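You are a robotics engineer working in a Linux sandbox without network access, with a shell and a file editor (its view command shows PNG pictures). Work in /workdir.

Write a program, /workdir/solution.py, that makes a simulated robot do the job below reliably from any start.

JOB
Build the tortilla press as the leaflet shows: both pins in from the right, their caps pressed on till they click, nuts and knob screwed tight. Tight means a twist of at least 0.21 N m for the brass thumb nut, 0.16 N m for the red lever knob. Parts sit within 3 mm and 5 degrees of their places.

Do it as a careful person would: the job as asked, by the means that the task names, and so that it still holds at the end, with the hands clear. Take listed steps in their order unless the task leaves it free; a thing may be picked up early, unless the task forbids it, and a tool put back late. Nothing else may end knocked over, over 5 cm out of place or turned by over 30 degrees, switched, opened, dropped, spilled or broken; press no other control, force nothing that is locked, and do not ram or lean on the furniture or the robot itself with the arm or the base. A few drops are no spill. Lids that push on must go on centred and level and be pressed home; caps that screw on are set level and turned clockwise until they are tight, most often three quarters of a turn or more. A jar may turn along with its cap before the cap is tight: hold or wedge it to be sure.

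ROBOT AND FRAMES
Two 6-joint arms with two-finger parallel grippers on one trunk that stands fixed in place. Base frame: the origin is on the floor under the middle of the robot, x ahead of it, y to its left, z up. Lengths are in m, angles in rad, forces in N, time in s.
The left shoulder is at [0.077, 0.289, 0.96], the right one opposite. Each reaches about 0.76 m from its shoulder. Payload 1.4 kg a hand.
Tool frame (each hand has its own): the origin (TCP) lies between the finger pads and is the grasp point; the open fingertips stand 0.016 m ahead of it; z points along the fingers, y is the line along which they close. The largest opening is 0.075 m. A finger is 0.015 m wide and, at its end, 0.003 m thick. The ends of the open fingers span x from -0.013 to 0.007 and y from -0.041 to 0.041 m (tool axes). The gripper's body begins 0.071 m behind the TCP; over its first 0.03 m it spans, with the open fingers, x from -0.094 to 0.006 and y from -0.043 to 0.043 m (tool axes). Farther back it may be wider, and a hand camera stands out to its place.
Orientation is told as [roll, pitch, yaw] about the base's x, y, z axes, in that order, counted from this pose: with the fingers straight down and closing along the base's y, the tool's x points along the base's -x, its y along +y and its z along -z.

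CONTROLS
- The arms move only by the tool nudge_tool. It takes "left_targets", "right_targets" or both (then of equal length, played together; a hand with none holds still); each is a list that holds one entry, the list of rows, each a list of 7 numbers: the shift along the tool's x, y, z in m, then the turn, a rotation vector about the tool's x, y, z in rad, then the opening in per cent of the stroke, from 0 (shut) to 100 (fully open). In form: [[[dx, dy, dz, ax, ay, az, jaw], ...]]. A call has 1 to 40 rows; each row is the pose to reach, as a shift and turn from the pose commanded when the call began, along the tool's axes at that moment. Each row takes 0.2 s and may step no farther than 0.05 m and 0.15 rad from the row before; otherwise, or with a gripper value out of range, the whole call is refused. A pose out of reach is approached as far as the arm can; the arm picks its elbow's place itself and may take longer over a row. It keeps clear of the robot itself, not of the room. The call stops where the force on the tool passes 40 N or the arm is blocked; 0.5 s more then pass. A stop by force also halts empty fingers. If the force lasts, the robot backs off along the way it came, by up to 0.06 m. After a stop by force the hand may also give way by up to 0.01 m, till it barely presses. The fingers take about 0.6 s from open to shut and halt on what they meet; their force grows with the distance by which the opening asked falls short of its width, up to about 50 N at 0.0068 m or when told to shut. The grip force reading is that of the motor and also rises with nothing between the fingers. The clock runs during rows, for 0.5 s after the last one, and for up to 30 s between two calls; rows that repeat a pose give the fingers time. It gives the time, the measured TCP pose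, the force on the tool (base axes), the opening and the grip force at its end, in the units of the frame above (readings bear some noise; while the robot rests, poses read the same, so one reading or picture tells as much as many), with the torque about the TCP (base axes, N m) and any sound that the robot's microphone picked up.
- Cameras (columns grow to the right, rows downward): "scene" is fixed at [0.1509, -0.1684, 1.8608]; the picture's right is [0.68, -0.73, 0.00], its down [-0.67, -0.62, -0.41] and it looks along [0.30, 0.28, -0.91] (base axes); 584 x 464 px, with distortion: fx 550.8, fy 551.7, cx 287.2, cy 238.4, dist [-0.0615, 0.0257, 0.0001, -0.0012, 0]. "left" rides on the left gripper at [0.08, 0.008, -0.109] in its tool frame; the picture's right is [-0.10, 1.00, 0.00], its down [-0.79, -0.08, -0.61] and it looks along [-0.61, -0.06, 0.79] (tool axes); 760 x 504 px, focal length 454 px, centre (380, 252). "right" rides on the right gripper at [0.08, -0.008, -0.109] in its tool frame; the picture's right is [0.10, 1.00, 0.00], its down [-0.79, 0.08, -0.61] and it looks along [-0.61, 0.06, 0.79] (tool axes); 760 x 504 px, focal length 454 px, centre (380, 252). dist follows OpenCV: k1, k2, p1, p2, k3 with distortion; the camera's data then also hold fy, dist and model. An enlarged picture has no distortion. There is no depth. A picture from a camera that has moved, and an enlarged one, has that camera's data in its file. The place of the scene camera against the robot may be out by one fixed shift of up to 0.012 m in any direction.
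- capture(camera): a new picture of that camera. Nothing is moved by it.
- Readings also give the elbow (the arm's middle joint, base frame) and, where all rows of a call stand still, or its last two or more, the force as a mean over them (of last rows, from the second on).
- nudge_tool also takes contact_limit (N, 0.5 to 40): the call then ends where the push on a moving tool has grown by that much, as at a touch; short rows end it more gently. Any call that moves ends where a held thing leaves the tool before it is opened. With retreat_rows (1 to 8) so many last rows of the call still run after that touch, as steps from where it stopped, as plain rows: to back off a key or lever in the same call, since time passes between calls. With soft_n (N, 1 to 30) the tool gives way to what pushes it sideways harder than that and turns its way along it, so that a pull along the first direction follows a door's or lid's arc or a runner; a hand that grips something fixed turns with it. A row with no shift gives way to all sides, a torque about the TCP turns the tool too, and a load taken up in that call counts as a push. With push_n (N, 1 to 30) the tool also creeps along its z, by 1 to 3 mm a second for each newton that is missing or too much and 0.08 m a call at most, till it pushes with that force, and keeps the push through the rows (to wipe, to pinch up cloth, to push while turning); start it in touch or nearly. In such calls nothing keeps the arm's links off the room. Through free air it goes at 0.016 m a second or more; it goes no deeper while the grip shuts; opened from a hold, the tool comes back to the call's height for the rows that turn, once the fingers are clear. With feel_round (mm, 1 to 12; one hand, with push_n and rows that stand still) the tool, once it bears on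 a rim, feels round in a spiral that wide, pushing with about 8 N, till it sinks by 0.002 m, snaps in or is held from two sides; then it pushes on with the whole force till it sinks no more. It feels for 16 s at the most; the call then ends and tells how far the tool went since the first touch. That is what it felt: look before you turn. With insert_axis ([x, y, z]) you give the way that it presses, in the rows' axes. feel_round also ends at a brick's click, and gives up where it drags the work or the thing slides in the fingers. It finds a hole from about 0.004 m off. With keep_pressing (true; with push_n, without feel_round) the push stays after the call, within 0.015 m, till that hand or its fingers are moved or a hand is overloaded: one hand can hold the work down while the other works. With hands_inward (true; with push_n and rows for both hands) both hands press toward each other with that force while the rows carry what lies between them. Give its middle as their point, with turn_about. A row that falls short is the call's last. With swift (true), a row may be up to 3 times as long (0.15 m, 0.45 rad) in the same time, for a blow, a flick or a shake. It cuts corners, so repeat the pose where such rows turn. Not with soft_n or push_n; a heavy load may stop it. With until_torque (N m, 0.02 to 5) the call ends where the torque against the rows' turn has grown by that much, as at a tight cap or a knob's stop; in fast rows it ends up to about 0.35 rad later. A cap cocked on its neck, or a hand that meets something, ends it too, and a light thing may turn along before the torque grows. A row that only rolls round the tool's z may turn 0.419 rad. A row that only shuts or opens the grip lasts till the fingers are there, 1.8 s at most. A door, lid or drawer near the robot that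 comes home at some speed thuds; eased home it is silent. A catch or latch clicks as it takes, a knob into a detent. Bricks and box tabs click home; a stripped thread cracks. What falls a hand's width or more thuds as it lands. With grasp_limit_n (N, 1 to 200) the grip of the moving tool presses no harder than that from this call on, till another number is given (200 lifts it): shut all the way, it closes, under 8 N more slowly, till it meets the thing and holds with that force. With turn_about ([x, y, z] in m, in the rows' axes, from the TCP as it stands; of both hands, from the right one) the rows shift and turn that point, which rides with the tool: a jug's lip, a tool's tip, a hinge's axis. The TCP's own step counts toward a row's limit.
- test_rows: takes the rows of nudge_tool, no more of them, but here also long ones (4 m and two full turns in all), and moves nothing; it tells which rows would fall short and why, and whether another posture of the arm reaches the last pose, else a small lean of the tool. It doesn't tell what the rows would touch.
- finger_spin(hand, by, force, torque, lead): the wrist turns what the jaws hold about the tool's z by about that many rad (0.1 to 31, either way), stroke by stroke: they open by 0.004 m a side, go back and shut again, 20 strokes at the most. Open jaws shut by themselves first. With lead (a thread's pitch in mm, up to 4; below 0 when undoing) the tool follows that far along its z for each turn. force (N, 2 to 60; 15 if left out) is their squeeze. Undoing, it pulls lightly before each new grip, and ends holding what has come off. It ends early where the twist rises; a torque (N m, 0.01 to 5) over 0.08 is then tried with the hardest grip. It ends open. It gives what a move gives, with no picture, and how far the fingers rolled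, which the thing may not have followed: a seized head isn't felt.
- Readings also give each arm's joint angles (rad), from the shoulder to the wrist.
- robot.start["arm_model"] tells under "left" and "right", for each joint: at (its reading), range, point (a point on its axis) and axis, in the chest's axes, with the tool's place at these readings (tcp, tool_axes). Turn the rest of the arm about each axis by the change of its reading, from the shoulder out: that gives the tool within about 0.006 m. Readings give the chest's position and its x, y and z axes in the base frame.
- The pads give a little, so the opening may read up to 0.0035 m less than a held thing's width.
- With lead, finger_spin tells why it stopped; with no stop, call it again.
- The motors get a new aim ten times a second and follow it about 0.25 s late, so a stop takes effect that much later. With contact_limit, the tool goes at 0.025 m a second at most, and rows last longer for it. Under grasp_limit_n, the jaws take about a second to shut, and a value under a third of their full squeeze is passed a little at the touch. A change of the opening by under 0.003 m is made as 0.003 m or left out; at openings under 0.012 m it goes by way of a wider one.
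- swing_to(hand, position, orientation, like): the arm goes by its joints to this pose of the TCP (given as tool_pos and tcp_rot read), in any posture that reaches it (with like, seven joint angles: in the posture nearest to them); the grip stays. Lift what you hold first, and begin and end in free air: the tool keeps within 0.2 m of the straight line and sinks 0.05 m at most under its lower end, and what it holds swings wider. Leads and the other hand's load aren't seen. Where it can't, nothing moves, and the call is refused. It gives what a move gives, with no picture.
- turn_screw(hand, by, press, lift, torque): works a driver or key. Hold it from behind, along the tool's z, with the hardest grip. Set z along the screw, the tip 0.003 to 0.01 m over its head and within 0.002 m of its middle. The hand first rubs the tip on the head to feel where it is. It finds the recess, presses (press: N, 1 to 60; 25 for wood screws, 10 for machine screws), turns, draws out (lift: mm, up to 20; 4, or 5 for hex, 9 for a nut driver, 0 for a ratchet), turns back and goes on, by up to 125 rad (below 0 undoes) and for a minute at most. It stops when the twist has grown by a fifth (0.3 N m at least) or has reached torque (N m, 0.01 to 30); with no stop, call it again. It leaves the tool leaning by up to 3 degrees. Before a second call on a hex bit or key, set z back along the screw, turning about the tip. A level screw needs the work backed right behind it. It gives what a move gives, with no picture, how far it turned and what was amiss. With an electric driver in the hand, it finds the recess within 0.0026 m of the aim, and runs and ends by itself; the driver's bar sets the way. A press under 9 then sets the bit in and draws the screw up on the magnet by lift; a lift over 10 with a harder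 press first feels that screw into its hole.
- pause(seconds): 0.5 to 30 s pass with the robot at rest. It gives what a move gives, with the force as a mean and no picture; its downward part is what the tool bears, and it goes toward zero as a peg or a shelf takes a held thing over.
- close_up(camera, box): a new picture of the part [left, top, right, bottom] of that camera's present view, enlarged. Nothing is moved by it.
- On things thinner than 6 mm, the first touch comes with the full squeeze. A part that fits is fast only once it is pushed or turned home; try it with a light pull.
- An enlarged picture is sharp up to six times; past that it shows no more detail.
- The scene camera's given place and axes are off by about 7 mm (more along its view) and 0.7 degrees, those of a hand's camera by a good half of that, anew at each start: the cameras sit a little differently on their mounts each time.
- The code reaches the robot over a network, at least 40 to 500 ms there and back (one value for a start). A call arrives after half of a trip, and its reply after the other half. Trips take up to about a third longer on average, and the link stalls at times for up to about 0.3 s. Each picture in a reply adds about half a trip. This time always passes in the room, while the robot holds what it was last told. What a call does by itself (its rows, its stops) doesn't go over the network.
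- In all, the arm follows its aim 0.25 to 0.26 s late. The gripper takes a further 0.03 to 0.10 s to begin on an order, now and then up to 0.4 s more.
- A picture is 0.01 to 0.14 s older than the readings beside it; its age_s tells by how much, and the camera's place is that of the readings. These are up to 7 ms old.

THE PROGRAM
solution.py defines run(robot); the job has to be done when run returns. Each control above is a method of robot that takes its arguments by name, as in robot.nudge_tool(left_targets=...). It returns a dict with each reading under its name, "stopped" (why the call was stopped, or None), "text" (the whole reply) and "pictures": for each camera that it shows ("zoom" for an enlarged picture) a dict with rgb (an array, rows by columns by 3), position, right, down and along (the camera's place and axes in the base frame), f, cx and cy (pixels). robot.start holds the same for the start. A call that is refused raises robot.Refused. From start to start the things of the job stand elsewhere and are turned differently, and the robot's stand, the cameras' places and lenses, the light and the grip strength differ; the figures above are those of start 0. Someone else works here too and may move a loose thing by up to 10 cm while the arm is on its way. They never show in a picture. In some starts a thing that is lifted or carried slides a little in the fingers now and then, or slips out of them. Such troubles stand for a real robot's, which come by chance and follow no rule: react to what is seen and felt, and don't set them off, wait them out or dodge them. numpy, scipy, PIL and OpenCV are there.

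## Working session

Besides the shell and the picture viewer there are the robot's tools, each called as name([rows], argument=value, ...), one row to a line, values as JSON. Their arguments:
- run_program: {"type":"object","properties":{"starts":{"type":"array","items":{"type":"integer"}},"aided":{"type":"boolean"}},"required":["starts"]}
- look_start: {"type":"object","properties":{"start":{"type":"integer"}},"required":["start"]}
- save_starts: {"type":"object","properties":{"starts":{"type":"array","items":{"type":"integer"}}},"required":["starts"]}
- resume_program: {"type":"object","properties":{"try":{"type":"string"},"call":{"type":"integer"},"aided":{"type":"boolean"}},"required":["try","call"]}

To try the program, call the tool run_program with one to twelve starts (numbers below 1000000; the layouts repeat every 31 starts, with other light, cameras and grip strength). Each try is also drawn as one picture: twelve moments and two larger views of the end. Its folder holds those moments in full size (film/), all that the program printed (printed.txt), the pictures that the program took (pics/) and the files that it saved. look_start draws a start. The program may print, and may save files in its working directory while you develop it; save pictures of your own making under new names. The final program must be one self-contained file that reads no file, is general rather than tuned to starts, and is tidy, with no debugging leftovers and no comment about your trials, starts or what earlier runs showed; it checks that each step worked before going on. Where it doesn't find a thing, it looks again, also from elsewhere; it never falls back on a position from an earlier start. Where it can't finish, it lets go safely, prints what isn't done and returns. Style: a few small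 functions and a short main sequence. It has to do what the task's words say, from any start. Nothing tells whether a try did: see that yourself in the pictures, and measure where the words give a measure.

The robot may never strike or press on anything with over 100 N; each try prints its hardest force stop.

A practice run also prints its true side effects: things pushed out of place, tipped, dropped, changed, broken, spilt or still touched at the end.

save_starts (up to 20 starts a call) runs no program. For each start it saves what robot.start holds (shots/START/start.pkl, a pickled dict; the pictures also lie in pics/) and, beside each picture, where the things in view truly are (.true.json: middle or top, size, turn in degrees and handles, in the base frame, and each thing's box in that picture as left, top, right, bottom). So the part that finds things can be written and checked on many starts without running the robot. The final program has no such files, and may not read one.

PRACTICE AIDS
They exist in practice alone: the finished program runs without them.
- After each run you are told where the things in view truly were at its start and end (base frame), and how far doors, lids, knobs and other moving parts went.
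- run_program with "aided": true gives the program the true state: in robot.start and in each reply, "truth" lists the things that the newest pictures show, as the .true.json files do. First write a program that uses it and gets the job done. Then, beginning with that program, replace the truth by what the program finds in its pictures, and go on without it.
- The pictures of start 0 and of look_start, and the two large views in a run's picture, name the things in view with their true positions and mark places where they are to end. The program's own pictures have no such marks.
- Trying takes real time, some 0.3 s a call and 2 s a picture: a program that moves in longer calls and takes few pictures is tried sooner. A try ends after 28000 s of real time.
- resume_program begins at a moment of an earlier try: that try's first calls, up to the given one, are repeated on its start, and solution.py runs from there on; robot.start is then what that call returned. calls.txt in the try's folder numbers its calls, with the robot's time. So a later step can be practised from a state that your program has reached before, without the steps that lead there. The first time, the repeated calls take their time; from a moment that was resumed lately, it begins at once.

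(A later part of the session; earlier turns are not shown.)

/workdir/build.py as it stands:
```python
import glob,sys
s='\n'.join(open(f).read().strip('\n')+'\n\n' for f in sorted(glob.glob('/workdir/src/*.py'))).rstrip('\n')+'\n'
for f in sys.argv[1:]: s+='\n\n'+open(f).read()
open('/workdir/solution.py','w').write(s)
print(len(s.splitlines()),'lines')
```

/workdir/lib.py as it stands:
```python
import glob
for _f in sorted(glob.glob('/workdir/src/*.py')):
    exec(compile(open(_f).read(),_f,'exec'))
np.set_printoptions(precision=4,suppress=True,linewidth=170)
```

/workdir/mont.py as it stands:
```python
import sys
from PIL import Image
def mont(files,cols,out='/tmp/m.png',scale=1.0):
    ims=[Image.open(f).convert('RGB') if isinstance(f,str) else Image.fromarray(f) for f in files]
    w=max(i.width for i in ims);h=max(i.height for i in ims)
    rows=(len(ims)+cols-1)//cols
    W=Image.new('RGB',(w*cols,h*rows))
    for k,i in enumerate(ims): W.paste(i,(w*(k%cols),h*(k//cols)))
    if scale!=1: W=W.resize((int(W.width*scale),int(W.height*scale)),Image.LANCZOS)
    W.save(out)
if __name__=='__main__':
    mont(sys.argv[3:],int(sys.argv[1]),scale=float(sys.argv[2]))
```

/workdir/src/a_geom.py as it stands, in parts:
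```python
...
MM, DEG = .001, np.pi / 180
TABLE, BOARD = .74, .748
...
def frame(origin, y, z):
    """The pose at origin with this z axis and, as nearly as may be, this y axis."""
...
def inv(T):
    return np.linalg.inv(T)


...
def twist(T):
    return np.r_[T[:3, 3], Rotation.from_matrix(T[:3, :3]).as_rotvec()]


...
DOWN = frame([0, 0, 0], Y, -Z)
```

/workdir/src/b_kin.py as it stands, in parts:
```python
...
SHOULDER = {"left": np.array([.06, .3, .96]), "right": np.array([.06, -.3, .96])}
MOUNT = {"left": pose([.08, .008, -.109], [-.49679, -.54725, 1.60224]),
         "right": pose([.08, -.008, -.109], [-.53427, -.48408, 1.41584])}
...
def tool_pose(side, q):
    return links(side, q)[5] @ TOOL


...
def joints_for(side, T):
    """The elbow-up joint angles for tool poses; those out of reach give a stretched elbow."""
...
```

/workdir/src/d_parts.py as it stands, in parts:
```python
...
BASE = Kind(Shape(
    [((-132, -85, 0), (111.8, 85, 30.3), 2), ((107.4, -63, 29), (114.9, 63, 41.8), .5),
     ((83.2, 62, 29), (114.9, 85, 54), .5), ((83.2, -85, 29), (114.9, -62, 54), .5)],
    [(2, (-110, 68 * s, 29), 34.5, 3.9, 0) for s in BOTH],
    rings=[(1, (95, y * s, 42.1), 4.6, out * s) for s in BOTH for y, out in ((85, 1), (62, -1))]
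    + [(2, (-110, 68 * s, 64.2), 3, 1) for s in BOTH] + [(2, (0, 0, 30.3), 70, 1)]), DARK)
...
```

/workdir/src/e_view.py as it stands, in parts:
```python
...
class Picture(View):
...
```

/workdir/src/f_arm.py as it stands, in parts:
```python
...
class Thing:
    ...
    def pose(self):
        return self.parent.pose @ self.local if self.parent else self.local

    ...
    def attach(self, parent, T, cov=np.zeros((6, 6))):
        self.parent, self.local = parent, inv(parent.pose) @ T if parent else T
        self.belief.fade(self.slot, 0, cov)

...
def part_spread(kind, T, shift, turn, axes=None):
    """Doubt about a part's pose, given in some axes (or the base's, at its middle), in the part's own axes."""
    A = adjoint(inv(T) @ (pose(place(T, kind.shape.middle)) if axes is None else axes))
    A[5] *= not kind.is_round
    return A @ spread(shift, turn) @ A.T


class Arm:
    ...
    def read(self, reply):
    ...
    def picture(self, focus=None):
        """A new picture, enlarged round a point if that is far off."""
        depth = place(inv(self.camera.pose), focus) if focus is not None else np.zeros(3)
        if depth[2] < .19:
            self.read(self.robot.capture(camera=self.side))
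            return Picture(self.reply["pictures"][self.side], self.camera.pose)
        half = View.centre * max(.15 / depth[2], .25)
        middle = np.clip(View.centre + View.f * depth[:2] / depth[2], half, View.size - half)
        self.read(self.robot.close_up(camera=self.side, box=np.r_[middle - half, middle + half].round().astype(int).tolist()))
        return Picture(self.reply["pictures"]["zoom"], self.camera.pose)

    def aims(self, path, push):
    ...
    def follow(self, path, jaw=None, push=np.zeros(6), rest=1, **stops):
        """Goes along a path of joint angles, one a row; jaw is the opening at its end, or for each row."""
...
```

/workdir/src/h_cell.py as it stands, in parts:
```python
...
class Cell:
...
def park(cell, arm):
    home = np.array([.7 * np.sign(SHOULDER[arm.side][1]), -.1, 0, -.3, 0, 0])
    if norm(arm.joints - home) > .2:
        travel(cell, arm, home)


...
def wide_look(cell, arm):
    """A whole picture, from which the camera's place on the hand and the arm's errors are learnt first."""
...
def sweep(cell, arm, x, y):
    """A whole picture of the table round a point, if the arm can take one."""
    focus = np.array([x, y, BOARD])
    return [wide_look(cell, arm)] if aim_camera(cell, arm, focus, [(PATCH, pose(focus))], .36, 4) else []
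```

```bash
cd /workdir && sed -n 35,60p old/exp_collect.py; cat > /tmp/a.py <<'E'
import sys; sys.path.insert(0,'/workdir')
from lib import *
import pickle
for f in ['005_start4','006_start12']:
    T_,log=pickle.load(open(f'/workdir/runs/{f}/log.pkl','rb'))
    for side in SHOULDER:
        D=[]
        for e in log:
            if e['side']!=side: continue
            d=e['reply']
            T=pose(d[side+"_tool_pos"], Rotation.from_euler("xyz", d[side + "_tcp_rot"]).as_rotvec())@DOWN
            p=e['pic']
            C=frame(p['position'],p['down'],p['along'])
            D.append(twist(inv(MOUNT[side])@inv(T)@C)*1000)
        D=np.array(D);print(f,side,len(D),D.mean(0).round(1),D.std(0).round(1))
    print(log[0]['reply'].keys())
E
python /tmp/a.py; cat runs/002_start2/pics/000_scene.json
```

```text
        while n<26:
            aim=base+[rng.uniform(-.12,.12),g*rng.uniform(-.08,.3),0]
            az=np.arctan2(*(aim-SHOULDER[side])[1::-1])
            R=pose(turn=Z*az)@pose(turn=[rng.uniform(-.5,.5),-rng.uniform(-.2,.9),0])@pose(turn=Z*rng.uniform(-1.8,1.8))@frame([0,0,0],Y,-Z)
            look=R[:3,:3]@unit(np.array([-.3,0,.95]))
            P=pose(aim-look*rng.uniform(.2,.38)-R[:3,:3]@[.08,0,-.109])@R
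            q,room=joints_for(side,P)
            if room<.15 or not clear(side,P): continue
            qa=joints_for(side,cmd[side])[0]
            if not all(clear(side,tool_pose(side,qa+(q-qa)*k/10)) for k in range(1,10)): continue
            n+=1
            r=go(side,P,[100,100,60,30,0][n%5])
            c=robot.capture(camera=side)
            log.append(dict(side=side,cmd=P,q0=qa,reply={k:v for k,v in r.items() if k not in('truth','text','pictures')},pic=c['pictures'][side]))
        swing(side,park[side])
    pickle.dump((list(T.values()),log),open('log.pkl','wb'))
005_start4 left 26 [ 0.4 -0.1  0.  -0.3 -0.5 -0. ] [0.5 0.7 0.6 1.2 0.6 0.5]
005_start4 right 26 [-0.1  0.3  0.2  0.1 -0.7 -0.2] [0.6 0.5 0.4 0.8 1.1 1. ]
dict_keys(['stopped', 'time', 'left_tool_pos', 'left_tcp_rot', 'left_contact_force', 'left_wrist_torque', 'left_grip_width', 'left_gripper_force', 'left_joint angles', 'left_elbow', 'right_tool_pos', 'right_tcp_rot', 'right_contact_force', 'right_wrist_torque', 'right_grip_width', 'right_gripper_force', 'right_joint angles', 'right_elbow', "left joints allow a turn about the tool's z of", 'chest position', 'chest axes'])
006_start12 left 16 [-0.1 -0.7 -0.4  0.3  0.3 -1.4] [0.8 0.6 0.5 0.7 0.8 0.5]
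006_start12 right 16 [ 0.7  0.3  0.   0.7 -0.  -1.1] [0.6 0.4 0.4 0.6 1.  0.6]
dict_keys(['stopped', 'time', 'left_tool_pos', 'left_tcp_rot', 'left_contact_force', 'left_wrist_torque', 'left_grip_width', 'left_gripper_force', 'left_joint angles', 'left_elbow', 'right_tool_pos', 'right_tcp_rot', 'right_contact_force', 'right_wrist_torque', 'right_grip_width', 'right_gripper_force', 'right_joint angles', 'right_elbow', "left joints allow a turn about the tool's z of", 'chest position', 'chest axes'])
{"position": [0.3134, 0.1367, 1.8527], "right": [-0.4572, -0.8894, 0.0], "down": [-0.8609, 0.4425, -0.251], "along": [0.2233, -0.1148, -0.968], "f": 592.0, "cx": 287.2, "cy": 238.4, "fy": 593.0, "dist": [-0.0615, 0.0257, 0.0001, -0.0012, 0], "model": "radial", "age_s": 0.118}
```

```bash
cd /workdir && cat > /tmp/a.py <<'E'
import sys; sys.path.insert(0,'/workdir')
from lib import *
import pickle
R=[];Q1=[];Q2=[]
for s in range(16):
    d=pickle.load(open(f'/workdir/shots/{s}/start.pkl','rb'))
    for side in SHOULDER:
        T=pose(d[side+"_tool_pos"], Rotation.from_euler("xyz", d[side + "_tcp_rot"]).as_rotvec())@DOWN
        p=d['pictures'][side]
        C=frame(p['position'],p['down'],p['along'])
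        R.append(d[side+'_joint angles']);Q1.append(joints_for(side,T));Q2.append(joints_for(side,C@inv(MOUNT[side])))
R,Q1,Q2=map(np.array,(R,Q1,Q2))
print(R[:4],Q1[:4],Q2[:4],sep='\n')
R=[];Q1=[];Q2=[]
for f in ['005_start4','006_start12']:
    T_,log=pickle.load(open(f'/workdir/runs/{f}/log.pkl','rb'))
    for side in SHOULDER:
        R=[];Q1=[];Q2=[]
        for e in log:
            if e['side']!=side: continue
            d=e['reply']
            T=pose(d[side+"_tool_pos"], Rotation.from_euler("xyz", d[side + "_tcp_rot"]).as_rotvec())@DOWN
            p=e['pic']
            C=frame(p['position'],p['down'],p['along'])
            R.append(d[side+'_joint angles']);Q1.append(joints_for(side,T));Q2.append(joints_for(side,C@inv(MOUNT[side])))
        R,Q1,Q2=map(np.array,(R,Q1,Q2))
        A=np.c_[R[:,[0,1,3,4,5,6]],np.ones(len(R))]
        for Q in (Q1,Q2):
            c=np.linalg.lstsq(A,Q,rcond=None)[0]
            print(f,side,((Q-A@c).std(0)*1000).round(2))
print(c.T.round(3))
print(d['chest position'],d['chest axes'])
E
python /tmp/a.py
```

```text
[[ 0.559  0.302  0.     1.52   1.316  1.564  0.553]
 [-0.576  0.087  0.     1.778  1.274  1.578 -0.571]
 [ 0.532  0.264  0.     1.429  1.445  1.566  0.529]
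 [-0.646  0.072  0.     1.794  1.271  1.58  -0.641]]
[[-0.5579  0.3025 -0.052  -0.2542 -0.006   0.5539]
 [-0.5742  0.0875  0.2073 -0.298  -0.0087  0.5712]
 [-0.5313  0.2628 -0.1421 -0.1242 -0.006   0.5274]
 [-0.6449  0.0721  0.2216 -0.2981 -0.0092  0.6399]]
[[-0.5553  0.2984 -0.0447 -0.2566 -0.0068  0.5531]
 [-0.5711  0.0875  0.2062 -0.2957 -0.0083  0.5688]
 [-0.5348  0.2626 -0.1401 -0.1255 -0.0047  0.5323]
 [-0.6459  0.0692  0.2237 -0.2979 -0.0085  0.6417]]
005_start4 left [0.67 0.85 0.95 1.05 0.97 0.66]
005_start4 left [0.92 0.72 0.94 0.59 0.69 0.69]
005_start4 right [0.58 0.72 1.11 0.98 0.98 0.76]
005_start4 right [0.59 1.06 1.32 0.94 0.73 0.79]
006_start12 left [0.73 0.5  0.81 1.04 0.67 0.72]
006_start12 left [0.54 0.66 0.5  0.95 0.54 0.64]
006_start12 right [0.61 0.53 0.59 0.89 0.78 0.79]
006_start12 right [0.54 0.93 0.9  1.12 0.55 0.53]
[[ 0.997 -0.     0.001  0.002 -0.    -0.    -0.001]
 [ 0.003  0.986 -0.012 -0.002 -0.003  0.001  0.033]
 [-0.006  0.01   1.012  0.001  0.006 -0.002 -1.608]
 [ 0.002 -0.009 -0.01   0.999 -0.001  0.001 -1.545]
 [ 0.001  0.009  0.007  0.003 -0.999  0.001  1.551]
 [ 0.002 -0.004 -0.005 -0.003 -0.001 -1.     0.012]]
[-0.0001, 0.0001, 0.96] [[1.0, 0.0, 0.0], [0.0, 1.0, 0.0], [0.0, 0.0, 1.0]]
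```

```bash
cd /workdir && cat > /tmp/a.py <<'E'
import sys; sys.path.insert(0,'/workdir')
from lib import *
import pickle
def qr(side,r):
    r=np.array(r)[[0,1,3,4,5,6]]
    s=1 if side=='right' else -1
    return np.array([s*r[0],r[1],r[2]-np.pi/2,r[3]-np.pi/2,-(r[4]-np.pi/2)*(1 if side=='right' else -1),-r[5]*s])
def hat(items):
    D=[]
    for side,d,p in items:
        T=pose(d[side+"_tool_pos"], Rotation.from_euler("xyz", d[side + "_tcp_rot"]).as_rotvec())@DOWN
        C=frame(p['position'],p['down'],p['along'])@inv(MOUNT[side])
        J=tool_pose(side,qr(side,d[side+'_joint angles']))
        D.append([twist(inv(T)@C),twist(inv(T)@J),twist(inv(C)@J)])
    D=np.array(D)*1000
    print('mean',D.mean(0).round(1).tolist())
    v=D.var(0)
    print(' pose',((v[0]+v[1]-v[2])/2).round(2),' cam',((v[0]+v[2]-v[1])/2).round(2),' joints',((v[1]+v[2]-v[0])/2).round(2))
for side in SHOULDER:
    hat([(side,d,d['pictures'][side]) for s in range(16) for d in [pickle.load(open(f'/workdir/shots/{s}/start.pkl','rb'))]])
for side in SHOULDER:
    hat([(side,e['reply'],e['pic']) for f in ['005_start4','005_start1','005_start13'] for e in pickle.load(open(f'/workdir/runs/{f}/log.pkl','rb'))[1] if e['side']==side])
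E
python /tmp/a.py
```

```text
mean [[0.1, 0.1, 0.4, 0.4, 0.0, -0.7], [-0.0, -0.1, 0.0, 0.1, -0.5, 0.6], [-0.2, -0.2, -0.3, -0.3, -0.5, 1.4]]
 pose [ 0.03 -0.01  0.02  0.37  0.11  0.31]  cam [0.39 0.96 0.12 1.39 0.69 0.22]  joints [0.05 0.07 0.04 0.1  0.98 1.06]
mean [[0.0, 0.3, -0.4, 0.4, 0.7, -0.7], [0.1, -0.1, 0.0, 0.3, 0.0, 0.5], [0.0, -0.4, 0.4, -0.1, -0.7, 1.2]]
 pose [-0.01  0.02  0.    0.95  0.07  0.35]  cam [0.47 0.22 0.03 0.79 0.97 0.21]  joints [0.06 0.04 0.06 0.18 0.92 0.41]
mean [[0.2, 0.1, 0.1, 0.0, 0.0, -0.0], [0.0, -0.0, 0.0, 0.2, 0.1, 0.1], [-0.2, -0.1, -0.1, 0.2, 0.1, 0.1]]
 pose [-0.02  0.03  0.01  0.35  0.56  0.33]  cam [0.84 0.46 0.11 0.39 1.36 0.37]  joints [0.09 0.05 0.05 0.51 0.66 0.62]
mean [[-0.1, 0.1, -0.2, 0.0, 0.0, 0.0], [0.0, 0.0, -0.0, -0.1, 0.1, -0.1], [0.2, -0.1, 0.2, -0.1, 0.0, -0.1]]
 pose [0.01 0.   0.   0.47 0.18 0.36]  cam [0.37 0.44 0.13 1.02 1.06 0.45]  joints [0.1  0.12 0.06 0.85 0.8  0.77]
```

```bash
cd /workdir && python - <<'E'
import re
s=open('src/f_arm.py').read()
s=s.replace('''            self.read(self.robot.capture(camera=self.side))
            return Picture(self.reply["pictures"][self.side], self.camera.pose)
''','''            return Picture(self.robot.capture(camera=self.side)["pictures"][self.side], self.camera.pose)
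''')
s=s.replace('''        self.read(self.robot.close_up(camera=self.side, box=np.r_[middle - half, middle + half].round().astype(int).tolist()))
        return Picture(self.reply["pictures"]["zoom"], self.camera.pose)
''','''        box = np.r_[middle - half, middle + half].round().astype(int).tolist()
        return Picture(self.robot.close_up(camera=self.side, box=box)["pictures"]["zoom"], self.camera.pose)
''')
open('src/f_arm.py','w').write(s)
E
cat > exp_survey.py <<'E'

import pickle,time,os
def things_of(t,T):
    if isinstance(t,dict):
        if 'name' in t: T[(t['name'],tuple(t['centre']))]=t
        else:
            for v in t.values(): things_of(v,T)
    elif isinstance(t,list):
        for v in t: things_of(v,T)
    return T
class Spy:
    def __init__(s,robot): s.robot=robot;s.start=robot.start;s.T=things_of(robot.start['truth'],{});s.Refused=robot.Refused
    def __getattr__(s,name):
        def call(**k):
            r=getattr(s.robot,name)(**k);things_of(r.get('truth'),s.T);s.last=r;return r
        return call
def run(robot):
    robot=Spy(robot);T=robot.T;b=[t for t in T.values() if t['name']=='press base'][0]
    cell=Cell(robot);log=[];t0=time.process_time()
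    def keep(arm,pics):
        for p in pics:
            log.append(dict(side=arm.side,pic=robot.last['pictures'][arm.side],camera=p.camera,reply={k:v for k,v in arm.reply.items() if k not in('truth','pictures')},way=arm.way,tool=arm.pose))
    for arm in cell.arms[::-1]: arm.follow([arm.joints],.075);park(cell,arm)
    for arm,s in zip(cell.arms,(1,-1)):
        keep(arm,sweep(cell,arm,.47,.12))
        if s==1:
            P=pose(b['centre'],Z*(b['yaw']+90)*DEG)@pose(-BASE.shape.middle)
            cell.base.attach(None,P,part_spread(BASE,P,2,[.4,.4,1]));cell.origin=np.r_[b['centre'][:2],TABLE]
            wide_look(cell,arm)
        for dx,dy in((-.1,.27),(.06,.27),(0,.38)) if s==1 else((-.1,.24),(.06,.27)):
            keep(arm,sweep(cell,arm,cell.origin[0]+dx,cell.origin[1]+s*dy))
        park(cell,arm)
    pickle.dump((list(T.values()),log),open('log.pkl','wb'))
    print(len(log),round(time.process_time()-t0),os.cpu_count(),os.getcwd(),os.path.exists('/workdir/lib.py'))
E
python build.py exp_survey.py
```

```text
1050 lines
```

run_program(starts=[0], aided=true)

```text
start 0: the program ran to its end; ended at 61 s after 23 calls; force stops 0; side effects: none; picture: runs/009_start0/film.png
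truly, at the start (base frame, m): press base middle [0.536, 0.133, 0.772], turned -91.0 degrees; pressing plate middle [0.6, 0.342, 0.774], turned -174.0 degrees; pressure block middle [0.438, 0.378, 0.759], turned -153.0 degrees; lever fork middle [0.654, -0.128, 0.795], turned -92.0 degrees; press lever middle [0.484, 0.577, 0.765], turned -65.0 degrees; long pin middle [0.564, -0.137, 0.764], turned -2.0 degrees; short pin middle [0.505, -0.075, 0.764], turned -2.0 degrees; red pin cap middle [0.502, -0.164, 0.757], turned 178.0 degrees; red pin cap middle [0.5, -0.219, 0.757], turned 178.0 degrees; brass thumb nut middle [0.408, -0.018, 0.758], turned 40.0 degrees; brass thumb nut middle [0.4, -0.096, 0.758], turned 113.0 degrees; red lever knob middle [0.445, -0.227, 0.765], turned -106.0 degrees; red peg middle [0.46, -0.715, 0.748], turned -6.0 degrees; black prep board middle [0.548, -0.136, 0.752], turned -92.0 degrees; green peg middle [0.465, -0.77, 0.748], turned 5.0 degrees; blue prep board middle [0.55, 0.4, 0.744], turned -90.0 degrees
truly, at the end (base frame, m): press base middle [0.536, 0.133, 0.772], turned -91.0 degrees; pressing plate middle [0.6, 0.342, 0.774], turned -174.0 degrees; pressure block middle [0.438, 0.378, 0.759], turned -153.0 degrees; lever fork middle [0.654, -0.128, 0.795], turned -92.0 degrees; press lever middle [0.484, 0.577, 0.765], turned -65.0 degrees; long pin middle [0.564, -0.137, 0.764], turned -2.0 degrees; short pin middle [0.505, -0.075, 0.764], turned -2.0 degrees; red pin cap middle [0.502, -0.164, 0.757], turned 178.0 degrees; red pin cap middle [0.5, -0.219, 0.757], turned 178.0 degrees; brass thumb nut middle [0.408, -0.018, 0.758], turned 40.0 degrees; brass thumb nut middle [0.4, -0.096, 0.758], turned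 113.0 degrees; red lever knob middle [0.445, -0.227, 0.765], turned -106.0 degrees; blue prep board middle [0.55, 0.4, 0.744], turned -90.0 degrees; red peg middle [0.46, -0.715, 0.748], turned -6.0 degrees
7 3 2 /workdir/runs/009_start0 True
```

```bash
cd /workdir && python mont.py 3 0.66 $(ls runs/009_start0/pics/*.png | grep -v 000_)
```

```text
(no output)
```

View /tmp/m.png

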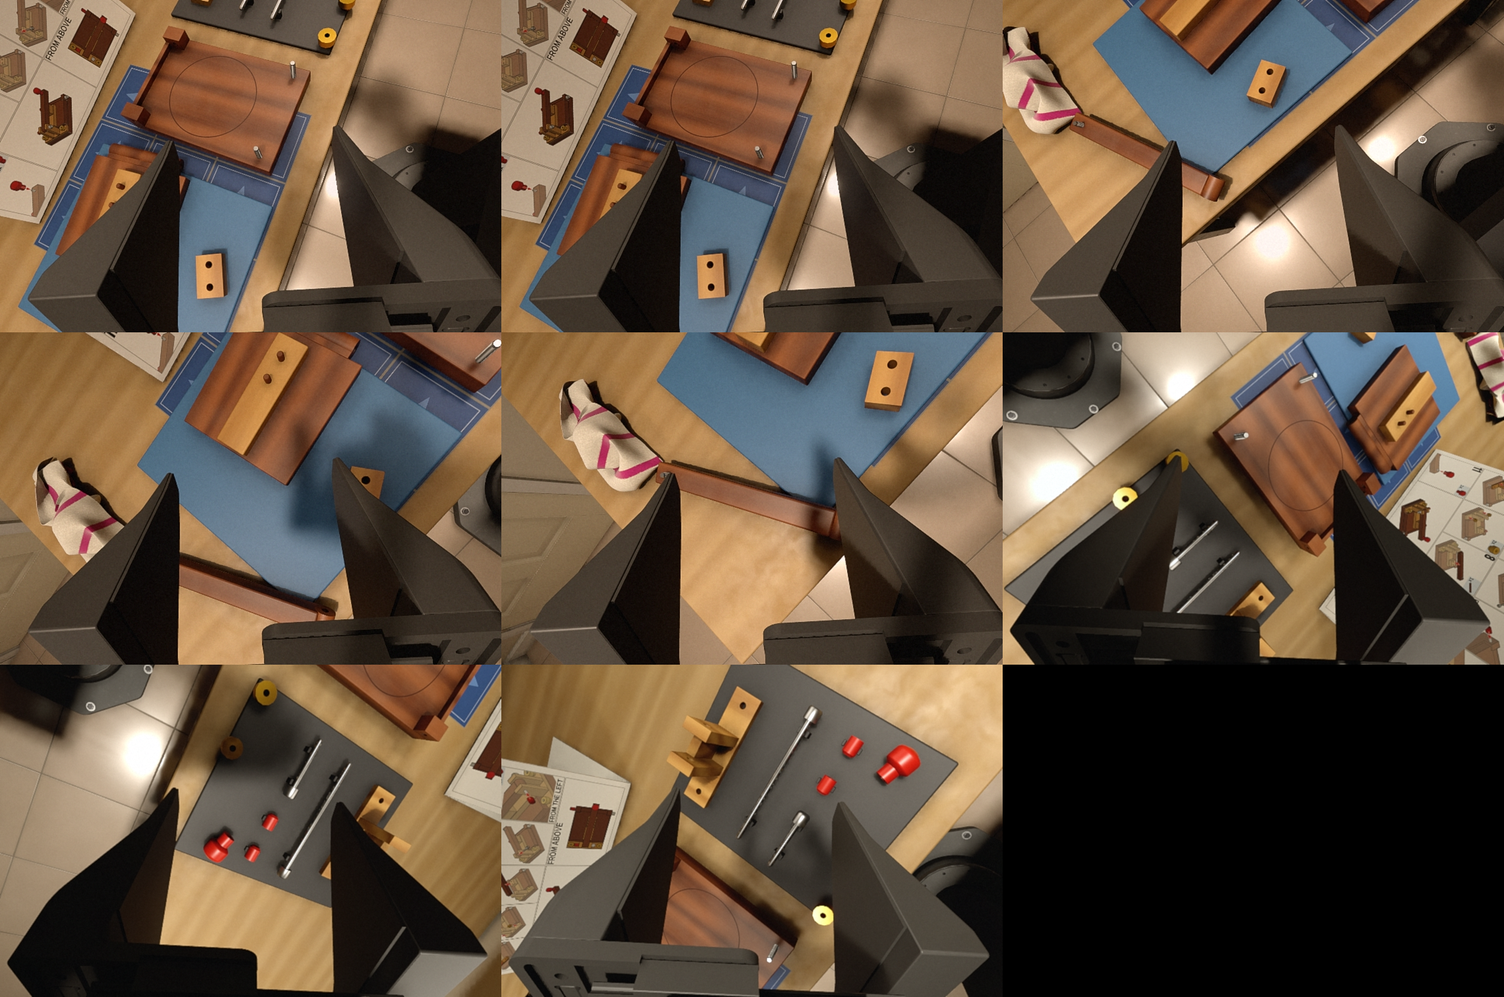

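run_program(starts=[1,2,3,6,7,8,9,10,11,14,15], aided=true)

```text
start 1: the program ran to its end; ended at 66 s after 23 calls; force stops 0; side effects: none; picture: runs/010_start1/film.png
truly, at the start (base frame, m): press base middle [0.455, 0.063, 0.772], turned 89.0 degrees; pressing plate middle [0.457, 0.271, 0.774], turned -90.0 degrees; pressure block middle [0.313, 0.328, 0.759], turned -172.0 degrees; lever fork middle [0.555, -0.17, 0.795], turned -90.0 degrees; press lever middle [0.435, 0.448, 0.768], turned -89.0 degrees; long pin middle [0.466, -0.181, 0.764], turned 0.0 degrees; short pin middle [0.405, -0.121, 0.764], turned 0.0 degrees; red pin cap middle [0.404, -0.21, 0.757], turned 180.0 degrees; red pin cap middle [0.404, -0.265, 0.757], turned 180.0 degrees; brass thumb nut middle [0.288, 0.023, 0.75], turned 159.0 degrees; brass thumb nut middle [0.359, -0.065, 0.758], turned 118.0 degrees; red lever knob middle [0.334, -0.228, 0.765], turned 103.0 degrees; blue prep board middle [0.436, 0.353, 0.744], turned -89.0 degrees; red peg middle [0.36, -0.765, 0.748], turned -6.0 degrees; black prep board middle [0.45, -0.18, 0.752], turned -90.0 degrees
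truly, at the end (base frame, m): press base middle [0.455, 0.063, 0.772], turned 89.0 degrees; pressing plate middle [0.457, 0.271, 0.774], turned -90.0 degrees; pressure block middle [0.313, 0.328, 0.759], turned -172.0 degrees; lever fork middle [0.555, -0.17, 0.795], turned -90.0 degrees; press lever middle [0.435, 0.448, 0.768], turned -89.0 degrees; long pin middle [0.466, -0.181, 0.764], turned 0.0 degrees; short pin middle [0.405, -0.121, 0.764], turned 0.0 degrees; red pin cap middle [0.404, -0.21, 0.757], turned 180.0 degrees; red pin cap middle [0.404, -0.265, 0.757], turned 180.0 degrees; brass thumb nut middle [0.288, 0.023, 0.75], turned 159.0 degrees; brass thumb nut middle [0.359, -0.065, 0.758], turned 118.0 degrees; red lever knob middle [0.334, -0.228, 0.765], turned 103.0 degrees; blue prep board middle [0.436, 0.353, 0.744], turned -89.0 degrees; red peg middle [0.36, -0.765, 0.748], turned -6.0 degrees
7 3 2 /workdir/runs/010_start1 True

start 2: the program ran to its end; ended at 58 s after 23 calls; force stops 0; side effects: none; picture: runs/010_start2/film.png
truly, at the start (base frame, m): press base middle [0.565, 0.032, 0.772], turned -91.0 degrees; pressing plate middle [0.581, 0.252, 0.774], turned -97.0 degrees; pressure block middle [0.435, 0.164, 0.757], turned 173.0 degrees; lever fork middle [0.675, -0.202, 0.795], turned -105.0 degrees; press lever middle [0.554, 0.396, 0.768], turned -97.0 degrees; long pin middle [0.57, -0.242, 0.764], turned -1.0 degrees; short pin middle [0.511, -0.181, 0.764], turned -1.0 degrees; red pin cap middle [0.509, -0.27, 0.757], turned 179.0 degrees; red pin cap middle [0.508, -0.325, 0.757], turned 179.0 degrees; brass thumb nut middle [0.453, -0.091, 0.75], turned -56.0 degrees; brass thumb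 nut middle [0.448, -0.247, 0.758], turned 135.0 degrees; red lever knob middle [0.461, -0.331, 0.765], turned -85.0 degrees; blue prep board middle [0.543, 0.301, 0.744], turned -97.0 degrees
truly, at the end (base frame, m): press base middle [0.565, 0.032, 0.772], turned -91.0 degrees; pressing plate middle [0.581, 0.252, 0.774], turned -97.0 degrees; pressure block middle [0.435, 0.164, 0.757], turned 173.0 degrees; lever fork middle [0.675, -0.202, 0.795], turned -105.0 degrees; press lever middle [0.554, 0.396, 0.768], turned -97.0 degrees; long pin middle [0.57, -0.242, 0.764], turned -1.0 degrees; short pin middle [0.511, -0.181, 0.764], turned -1.0 degrees; red pin cap middle [0.509, -0.27, 0.757], turned 179.0 degrees; red pin cap middle [0.508, -0.325, 0.757], turned 179.0 degrees; brass thumb nut middle [0.453, -0.091, 0.75], turned -56.0 degrees; brass thumb nut middle [0.448, -0.247, 0.758], turned 135.0 degrees; red lever knob middle [0.461, -0.331, 0.765], turned -85.0 degrees
7 3 2 /workdir/runs/010_start2 True

start 3: the program ran to its end; ended at 72 s after 25 calls; force stops 0; side effects: none; picture: runs/010_start3/film.png
truly, at the start (base frame, m): press base middle [0.459, 0.066, 0.772], turned -97.0 degrees; pressing plate middle [0.443, 0.267, 0.774], turned -88.0 degrees; pressure block middle [0.3, 0.293, 0.759], turned 123.0 degrees; lever fork middle [0.555, -0.17, 0.795], turned -90.0 degrees; press lever middle [0.508, 0.506, 0.765], turned -104.0 degrees; long pin middle [0.466, -0.181, 0.764], turned 0.0 degrees; short pin middle [0.405, -0.121, 0.764], turned 0.0 degrees; red pin cap middle [0.404, -0.21, 0.757], turned 180.0 degrees; red pin cap middle [0.404, -0.265, 0.757], turned 180.0 degrees; brass thumb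 nut middle [0.312, -0.079, 0.758], turned 32.0 degrees; brass thumb nut middle [0.357, -0.188, 0.758], turned -21.0 degrees; red lever knob middle [0.317, -0.241, 0.765], turned 167.0 degrees; blue prep board middle [0.43, 0.342, 0.744], turned -88.0 degrees; red peg middle [0.36, -0.765, 0.748], turned -6.0 degrees; black prep board middle [0.45, -0.18, 0.752], turned -90.0 degrees; green peg middle [0.365, -0.82, 0.748], turned 5.0 degrees
truly, at the end (base frame, m): press base middle [0.459, 0.066, 0.772], turned -97.0 degrees; pressing plate middle [0.443, 0.267, 0.774], turned -88.0 degrees; pressure block middle [0.3, 0.293, 0.759], turned 123.0 degrees; lever fork middle [0.555, -0.17, 0.795], turned -90.0 degrees; press lever middle [0.508, 0.506, 0.765], turned -104.0 degrees; long pin middle [0.466, -0.181, 0.764], turned 0.0 degrees; short pin middle [0.405, -0.121, 0.764], turned 0.0 degrees; red pin cap middle [0.404, -0.21, 0.757], turned 180.0 degrees; red pin cap middle [0.404, -0.265, 0.757], turned 180.0 degrees; brass thumb nut middle [0.312, -0.079, 0.758], turned 32.0 degrees; brass thumb nut middle [0.357, -0.188, 0.758], turned -21.0 degrees; red lever knob middle [0.317, -0.241, 0.765], turned 167.0 degrees; blue prep board middle [0.43, 0.342, 0.744], turned -88.0 degrees; red peg middle [0.36, -0.765, 0.748], turned -6.0 degrees
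7 3 2 /workdir/runs/010_start3 True

start 6: the program ran to its end; ended at 74 s after 24 calls; force stops 0; side effects: none; picture: runs/010_start6/film.png
truly, at the start (base frame, m): press base middle [0.532, 0.173, 0.772], turned -91.0 degrees; pressing plate middle [0.598, 0.397, 0.774], turned -88.0 degrees; pressure block middle [0.389, 0.327, 0.756], turned -169.0 degrees; lever fork middle [0.655, -0.07, 0.795], turned -90.0 degrees; press lever middle [0.551, 0.535, 0.768], turned -88.0 degrees; long pin middle [0.565, -0.08, 0.764], turned 0.0 degrees; short pin middle [0.505, -0.021, 0.764], turned 0.0 degrees; red pin cap middle [0.504, -0.11, 0.757], turned 180.0 degrees; red pin cap middle [0.504, -0.165, 0.757], turned 180.0 degrees; brass thumb nut middle [0.416, 0.026, 0.758], turned 77.0 degrees; brass thumb nut middle [0.453, -0.025, 0.758], turned -117.0 degrees; red lever knob middle [0.439, -0.133, 0.765], turned -158.0 degrees; red peg middle [0.46, -0.665, 0.748], turned -6.0 degrees; black prep board middle [0.55, -0.08, 0.752], turned -90.0 degrees; green peg middle [0.465, -0.72, 0.748], turned 5.0 degrees; pink peg middle [0.45, -0.775, 0.748], turned -2.0 degrees
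truly, at the end (base frame, m): press base middle [0.532, 0.173, 0.772], turned -91.0 degrees; pressing plate middle [0.598, 0.397, 0.774], turned -88.0 degrees; pressure block middle [0.389, 0.327, 0.756], turned -169.0 degrees; lever fork middle [0.655, -0.07, 0.795], turned -90.0 degrees; press lever middle [0.551, 0.535, 0.768], turned -88.0 degrees; long pin middle [0.565, -0.08, 0.764], turned 0.0 degrees; short pin middle [0.505, -0.021, 0.764], turned 0.0 degrees; red pin cap middle [0.504, -0.11, 0.757], turned 180.0 degrees; red pin cap middle [0.504, -0.165, 0.757], turned 180.0 degrees; brass thumb nut middle [0.416, 0.026, 0.758], turned 77.0 degrees; brass thumb nut middle [0.453, -0.025, 0.758], turned -117.0 degrees; red lever knob middle [0.439, -0.133, 0.765], turned -158.0 degrees; red peg middle [0.46, -0.665, 0.748], turned -6.0 degrees; blue prep board middle [0.553, 0.44, 0.744], turned -88.0 degrees; green peg middle [0.465, -0.72, 0.748], turned 5.0 degrees
7 3 2 /workdir/runs/010_start6 True

start 7: the program ran to its end; ended at 69 s after 24 calls; force stops 0; side effects: none; picture: runs/010_start7/film.png
truly, at the start (base frame, m): press base middle [0.56, 0.13, 0.772], turned -90.0 degrees; pressing plate middle [0.548, 0.338, 0.774], turned -171.0 degrees; pressure block middle [0.407, 0.357, 0.759], turned 101.0 degrees; lever fork middle [0.668, -0.099, 0.795], turned -72.0 degrees; press lever middle [0.539, 0.491, 0.768], turned -92.0 degrees; long pin middle [0.565, -0.131, 0.764], turned 0.0 degrees; short pin middle [0.505, -0.071, 0.764], turned 0.0 degrees; red pin cap middle [0.504, -0.16, 0.757], turned 180.0 degrees; red pin cap middle [0.504, -0.215, 0.757], turned 180.0 degrees; brass thumb nut middle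 [0.513, 0.01, 0.75], turned -97.0 degrees; brass thumb nut middle [0.408, -0.113, 0.758], turned -55.0 degrees; red lever knob middle [0.412, -0.238, 0.765], turned 177.0 degrees; black prep board middle [0.55, -0.13, 0.752], turned -90.0 degrees; blue prep board middle [0.534, 0.396, 0.744], turned -92.0 degrees
truly, at the end (base frame, m): press base middle [0.56, 0.13, 0.772], turned -90.0 degrees; pressing plate middle [0.548, 0.338, 0.774], turned -171.0 degrees; pressure block middle [0.407, 0.357, 0.759], turned 101.0 degrees; lever fork middle [0.668, -0.099, 0.795], turned -72.0 degrees; press lever middle [0.539, 0.491, 0.768], turned -92.0 degrees; long pin middle [0.565, -0.131, 0.764], turned 0.0 degrees; short pin middle [0.505, -0.071, 0.764], turned 0.0 degrees; red pin cap middle [0.504, -0.16, 0.757], turned 180.0 degrees; red pin cap middle [0.504, -0.215, 0.757], turned 180.0 degrees; brass thumb nut middle [0.513, 0.01, 0.75], turned -97.0 degrees; brass thumb nut middle [0.408, -0.113, 0.758], turned -55.0 degrees; red lever knob middle [0.412, -0.238, 0.765], turned 177.0 degrees; blue prep board middle [0.534, 0.396, 0.744], turned -92.0 degrees; red peg middle [0.46, -0.715, 0.748], turned -6.0 degrees
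7 3 2 /workdir/runs/010_start7 True

start 8: the program ran to its end; ended at 70 s after 23 calls; force stops 0; side effects: none; picture: runs/010_start8/film.png
truly, at the start (base frame, m): press base middle [0.517, 0.185, 0.772], turned 95.0 degrees; pressing plate middle [0.542, 0.407, 0.774], turned -91.0 degrees; pressure block middle [0.346, 0.342, 0.759], turned -104.0 degrees; lever fork middle [0.605, -0.07, 0.795], turned -90.0 degrees; press lever middle [0.502, 0.548, 0.768], turned -91.0 degrees; long pin middle [0.515, -0.081, 0.764], turned 0.0 degrees; short pin middle [0.455, -0.021, 0.764], turned 0.0 degrees; red pin cap middle [0.454, -0.11, 0.757], turned 180.0 degrees; red pin cap middle [0.454, -0.165, 0.757], turned 180.0 degrees; brass thumb nut middle [0.335, 0.051, 0.75], turned 42.0 degrees; brass thumb nut middle [0.33, -0.065, 0.75], turned 135.0 degrees; red lever knob middle [0.37, -0.166, 0.765], turned 178.0 degrees; red peg middle [0.41, -0.665, 0.748], turned -6.0 degrees; green peg middle [0.415, -0.72, 0.748], turned 5.0 degrees; pink peg middle [0.4, -0.775, 0.748], turned -2.0 degrees; black prep board middle [0.5, -0.08, 0.752], turned -90.0 degrees
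truly, at the end (base frame, m): press base middle [0.517, 0.185, 0.772], turned 95.0 degrees; pressing plate middle [0.542, 0.407, 0.774], turned -91.0 degrees; pressure block middle [0.346, 0.342, 0.759], turned -104.0 degrees; lever fork middle [0.605, -0.07, 0.795], turned -90.0 degrees; press lever middle [0.502, 0.548, 0.768], turned -91.0 degrees; short pin middle [0.455, -0.021, 0.764], turned 0.0 degrees; red pin cap middle [0.454, -0.11, 0.757], turned 180.0 degrees; brass thumb nut middle [0.335, 0.051, 0.75], turned 42.0 degrees; brass thumb nut middle [0.33, -0.065, 0.75], turned 135.0 degrees; red lever knob middle [0.37, -0.166, 0.765], turned 178.0 degrees; red peg middle [0.41, -0.665, 0.748], turned -6.0 degrees; blue prep board middle [0.5, 0.453, 0.744], turned -91.0 degrees; green peg middle [0.415, -0.72, 0.748], turned 5.0 degrees; pink peg middle [0.4, -0.775, 0.748], turned -2.0 degrees
7 3 2 /workdir/runs/010_start8 True

start 9: the program ran to its end; ended at 74 s after 24 calls; force stops 0; side effects: none; picture: runs/010_start9/film.png
truly, at the start (base frame, m): press base middle [0.51, 0.159, 0.772], turned -90.0 degrees; pressing plate middle [0.542, 0.384, 0.774], turned -89.0 degrees; pressure block middle [0.394, 0.385, 0.759], turned 174.0 degrees; lever fork middle [0.587, -0.061, 0.795], turned 96.0 degrees; press lever middle [0.496, 0.523, 0.768], turned -89.0 degrees; long pin middle [0.515, -0.131, 0.764], turned 0.0 degrees; short pin middle [0.455, -0.071, 0.764], turned 0.0 degrees; red pin cap middle [0.454, -0.16, 0.757], turned 180.0 degrees; red pin cap middle [0.454, -0.215, 0.757], turned 180.0 degrees; brass thumb nut middle [0.338, 0.045, 0.75], turned -104.0 degrees; brass thumb nut middle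 [0.358, -0.113, 0.758], turned -169.0 degrees; red lever knob middle [0.37, -0.174, 0.765], turned 36.0 degrees; blue prep board middle [0.498, 0.428, 0.744], turned -89.0 degrees; red peg middle [0.41, -0.715, 0.748], turned -6.0 degrees; black prep board middle [0.5, -0.13, 0.752], turned -90.0 degrees; green peg middle [0.415, -0.77, 0.748], turned 5.0 degrees
truly, at the end (base frame, m): press base middle [0.51, 0.159, 0.772], turned -90.0 degrees; pressing plate middle [0.542, 0.384, 0.774], turned -89.0 degrees; pressure block middle [0.394, 0.385, 0.759], turned 174.0 degrees; lever fork middle [0.587, -0.061, 0.795], turned 96.0 degrees; press lever middle [0.496, 0.523, 0.768], turned -89.0 degrees; long pin middle [0.515, -0.131, 0.764], turned 0.0 degrees; short pin middle [0.455, -0.071, 0.764], turned 0.0 degrees; red pin cap middle [0.454, -0.16, 0.757], turned 180.0 degrees; red pin cap middle [0.454, -0.215, 0.757], turned 180.0 degrees; brass thumb nut middle [0.338, 0.045, 0.75], turned -104.0 degrees; brass thumb nut middle [0.358, -0.113, 0.758], turned -169.0 degrees; red lever knob middle [0.37, -0.174, 0.765], turned 36.0 degrees; blue prep board middle [0.498, 0.428, 0.744], turned -89.0 degrees; red peg middle [0.41, -0.715, 0.748], turned -6.0 degrees
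7 3 2 /workdir/runs/010_start9 True

start 10: the program ran to its end; ended at 67 s after 23 calls; force stops 0; side effects: none; picture: runs/010_start10/film.png
truly, at the start (base frame, m): press base middle [0.417, 0.196, 0.772], turned -87.0 degrees; pressing plate middle [0.422, 0.402, 0.774], turned -92.0 degrees; pressure block middle [0.275, 0.426, 0.759], turned -15.0 degrees; lever fork middle [0.502, -0.022, 0.795], turned -111.0 degrees; press lever middle [0.388, 0.569, 0.768], turned 100.0 degrees; long pin middle [0.415, -0.081, 0.764], turned 0.0 degrees; short pin middle [0.355, -0.021, 0.764], turned 0.0 degrees; red pin cap middle [0.354, -0.11, 0.757], turned 180.0 degrees; red pin cap middle [0.354, -0.165, 0.757], turned 180.0 degrees; brass thumb nut middle [0.31, 0.061, 0.75], turned -174.0 degrees; brass thumb nut middle [0.282, -0.075, 0.758], turned -163.0 degrees; red lever knob middle [0.275, -0.186, 0.765], turned -78.0 degrees; black prep board middle [0.4, -0.08, 0.752], turned -90.0 degrees; blue prep board middle [0.38, 0.449, 0.744], turned -92.0 degrees; press leaflet middle [0.679, 0.216, 0.873], turned -90.0 degrees
truly, at the end (base frame, m): press base middle [0.417, 0.196, 0.772], turned -87.0 degrees; pressing plate middle [0.422, 0.402, 0.774], turned -92.0 degrees; pressure block middle [0.275, 0.426, 0.759], turned -15.0 degrees; lever fork middle [0.502, -0.022, 0.795], turned -111.0 degrees; press lever middle [0.388, 0.569, 0.768], turned 100.0 degrees; long pin middle [0.415, -0.081, 0.764], turned 0.0 degrees; short pin middle [0.355, -0.021, 0.764], turned 0.0 degrees; red pin cap middle [0.354, -0.11, 0.757], turned 180.0 degrees; red pin cap middle [0.354, -0.165, 0.757], turned 180.0 degrees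; brass thumb nut middle [0.31, 0.061, 0.75], turned -174.0 degrees; brass thumb nut middle [0.282, -0.075, 0.758], turned -163.0 degrees; red lever knob middle [0.275, -0.186, 0.765], turned -78.0 degrees; blue prep board middle [0.38, 0.449, 0.744], turned -92.0 degrees; red peg middle [0.31, -0.665, 0.748], turned -6.0 degrees; green peg middle [0.315, -0.72, 0.748], turned 5.0 degrees; blue tin middle [0.46, -0.705, 0.765], turned 90.0 degrees
7 3 2 /workdir/runs/010_start10 True

start 11: the program ran to its end; ended at 65 s after 23 calls; force stops 0; side effects: none; picture: runs/010_start11/film.png
truly, at the start (base frame, m): press base middle [0.489, 0.187, 0.772], turned -89.0 degrees; pressing plate middle [0.548, 0.406, 0.774], turned -92.0 degrees; pressure block middle [0.401, 0.434, 0.759], turned 38.0 degrees; lever fork middle [0.575, -0.008, 0.795], turned -78.0 degrees; press lever middle [0.474, 0.615, 0.764], turned -97.0 degrees; long pin middle [0.515, -0.081, 0.764], turned 0.0 degrees; short pin middle [0.455, -0.021, 0.764], turned 0.0 degrees; red pin cap middle [0.454, -0.11, 0.757], turned 180.0 degrees; red pin cap middle [0.454, -0.165, 0.757], turned 180.0 degrees; brass thumb nut middle [0.327, 0.005, 0.753], turned 94.0 degrees; brass thumb nut middle [0.369, -0.069, 0.758], turned -15.0 degrees; red lever knob middle [0.395, -0.129, 0.765], turned 4.0 degrees; red peg middle [0.41, -0.665, 0.748], turned -6.0 degrees; blue prep board middle [0.506, 0.452, 0.744], turned -92.0 degrees; green peg middle [0.415, -0.72, 0.748], turned 5.0 degrees; black prep board middle [0.5, -0.08, 0.752], turned -90.0 degrees
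truly, at the end (base frame, m): press base middle [0.489, 0.187, 0.772], turned -89.0 degrees; pressing plate middle [0.548, 0.406, 0.774], turned -92.0 degrees; pressure block middle [0.401, 0.434, 0.759], turned 38.0 degrees; lever fork middle [0.575, -0.008, 0.795], turned -78.0 degrees; press lever middle [0.474, 0.615, 0.764], turned -97.0 degrees; long pin middle [0.515, -0.081, 0.764], turned 0.0 degrees; short pin middle [0.455, -0.021, 0.764], turned 0.0 degrees; red pin cap middle [0.454, -0.11, 0.757], turned 180.0 degrees; red pin cap middle [0.454, -0.165, 0.757], turned 180.0 degrees; brass thumb nut middle [0.327, 0.005, 0.753], turned 94.0 degrees; brass thumb nut middle [0.369, -0.069, 0.758], turned -15.0 degrees; red lever knob middle [0.395, -0.129, 0.765], turned 4.0 degrees; red peg middle [0.41, -0.665, 0.748], turned -6.0 degrees; blue prep board middle [0.506, 0.452, 0.744], turned -92.0 degrees; green peg middle [0.415, -0.72, 0.748], turned 5.0 degrees; pink peg middle [0.4, -0.775, 0.748], turned -2.0 degrees
7 3 2 /workdir/runs/010_start11 True

start 14: the program ran to its end; ended at 73 s after 25 calls; force stops 0; side effects: none; picture: runs/010_start14/film.png
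truly, at the start (base frame, m): press base middle [0.416, 0.125, 0.772], turned -88.0 degrees; pressing plate middle [0.443, 0.355, 0.774], turned -90.0 degrees; pressure block middle [0.258, 0.256, 0.758], turned -118.0 degrees; lever fork middle [0.509, -0.118, 0.795], turned -90.0 degrees; press lever middle [0.4, 0.495, 0.768], turned -90.0 degrees; long pin middle [0.419, -0.129, 0.764], turned 0.0 degrees; short pin middle [0.359, -0.069, 0.764], turned 0.0 degrees; red pin cap middle [0.358, -0.158, 0.757], turned 180.0 degrees; red pin cap middle [0.358, -0.213, 0.757], turned 180.0 degrees; brass thumb nut middle [0.263, -0.004, 0.758], turned -178.0 degrees; brass thumb nut middle [0.253, -0.091, 0.758], turned 36.0 degrees; red lever knob middle [0.267, -0.217, 0.765], turned -157.0 degrees; black prep board middle [0.404, -0.128, 0.752], turned -90.0 degrees; blue prep board middle [0.4, 0.4, 0.744], turned -90.0 degrees
truly, at the end (base frame, m): press base middle [0.416, 0.125, 0.772], turned -88.0 degrees; pressing plate middle [0.443, 0.355, 0.774], turned -90.0 degrees; pressure block middle [0.258, 0.256, 0.758], turned -118.0 degrees; lever fork middle [0.509, -0.118, 0.795], turned -90.0 degrees; press lever middle [0.4, 0.495, 0.768], turned -90.0 degrees; long pin middle [0.419, -0.129, 0.764], turned 0.0 degrees; short pin middle [0.359, -0.069, 0.764], turned 0.0 degrees; red pin cap middle [0.358, -0.158, 0.757], turned 180.0 degrees; red pin cap middle [0.358, -0.213, 0.757], turned 180.0 degrees; brass thumb nut middle [0.263, -0.004, 0.758], turned -178.0 degrees; brass thumb nut middle [0.253, -0.091, 0.758], turned 36.0 degrees; red lever knob middle [0.267, -0.217, 0.765], turned -157.0 degrees; blue prep board middle [0.4, 0.4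, 0.744], turned -90.0 degrees; red peg middle [0.31, -0.715, 0.748], turned -6.0 degrees; green peg middle [0.315, -0.77, 0.748], turned 5.0 degrees; blue tin middle [0.46, -0.755, 0.765], turned 90.0 degrees
7 3 2 /workdir/runs/010_start14 True

start 15: the program ran to its end; ended at 62 s after 23 calls; force stops 0; side effects: none; picture: runs/010_start15/film.png
truly, at the start (base frame, m): press base middle [0.488, 0.021, 0.772], turned -88.0 degrees; pressing plate middle [0.552, 0.252, 0.774], turned -89.0 degrees; pressure block middle [0.4, 0.219, 0.759], turned 1.0 degrees; lever fork middle [0.633, -0.22, 0.795], turned -179.0 degrees; press lever middle [0.466, 0.476, 0.766], turned 169.0 degrees; long pin middle [0.515, -0.231, 0.764], turned 0.0 degrees; short pin middle [0.455, -0.171, 0.764], turned 0.0 degrees; red pin cap middle [0.454, -0.26, 0.757], turned 180.0 degrees; red pin cap middle [0.454, -0.315, 0.757], turned 180.0 degrees; brass thumb nut middle [0.355, -0.106, 0.758], turned 70.0 degrees; brass thumb nut middle [0.39, -0.215, 0.758], turned -90.0 degrees; red lever knob middle [0.37, -0.327, 0.765], turned 148.0 degrees; black prep board middle [0.5, -0.23, 0.752], turned -90.0 degrees; blue prep board middle [0.508, 0.296, 0.744], turned -89.0 degrees
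truly, at the end (base frame, m): press base middle [0.488, 0.021, 0.772], turned -88.0 degrees; pressing plate middle [0.552, 0.252, 0.774], turned -89.0 degrees; pressure block middle [0.4, 0.219, 0.759], turned 1.0 degrees; lever fork middle [0.633, -0.22, 0.795], turned -179.0 degrees; press lever middle [0.466, 0.476, 0.766], turned 169.0 degrees; long pin middle [0.515, -0.231, 0.764], turned 0.0 degrees; blue prep board middle [0.508, 0.296, 0.744], turned -89.0 degrees
7 3 2 /workdir/runs/010_start15 True
```

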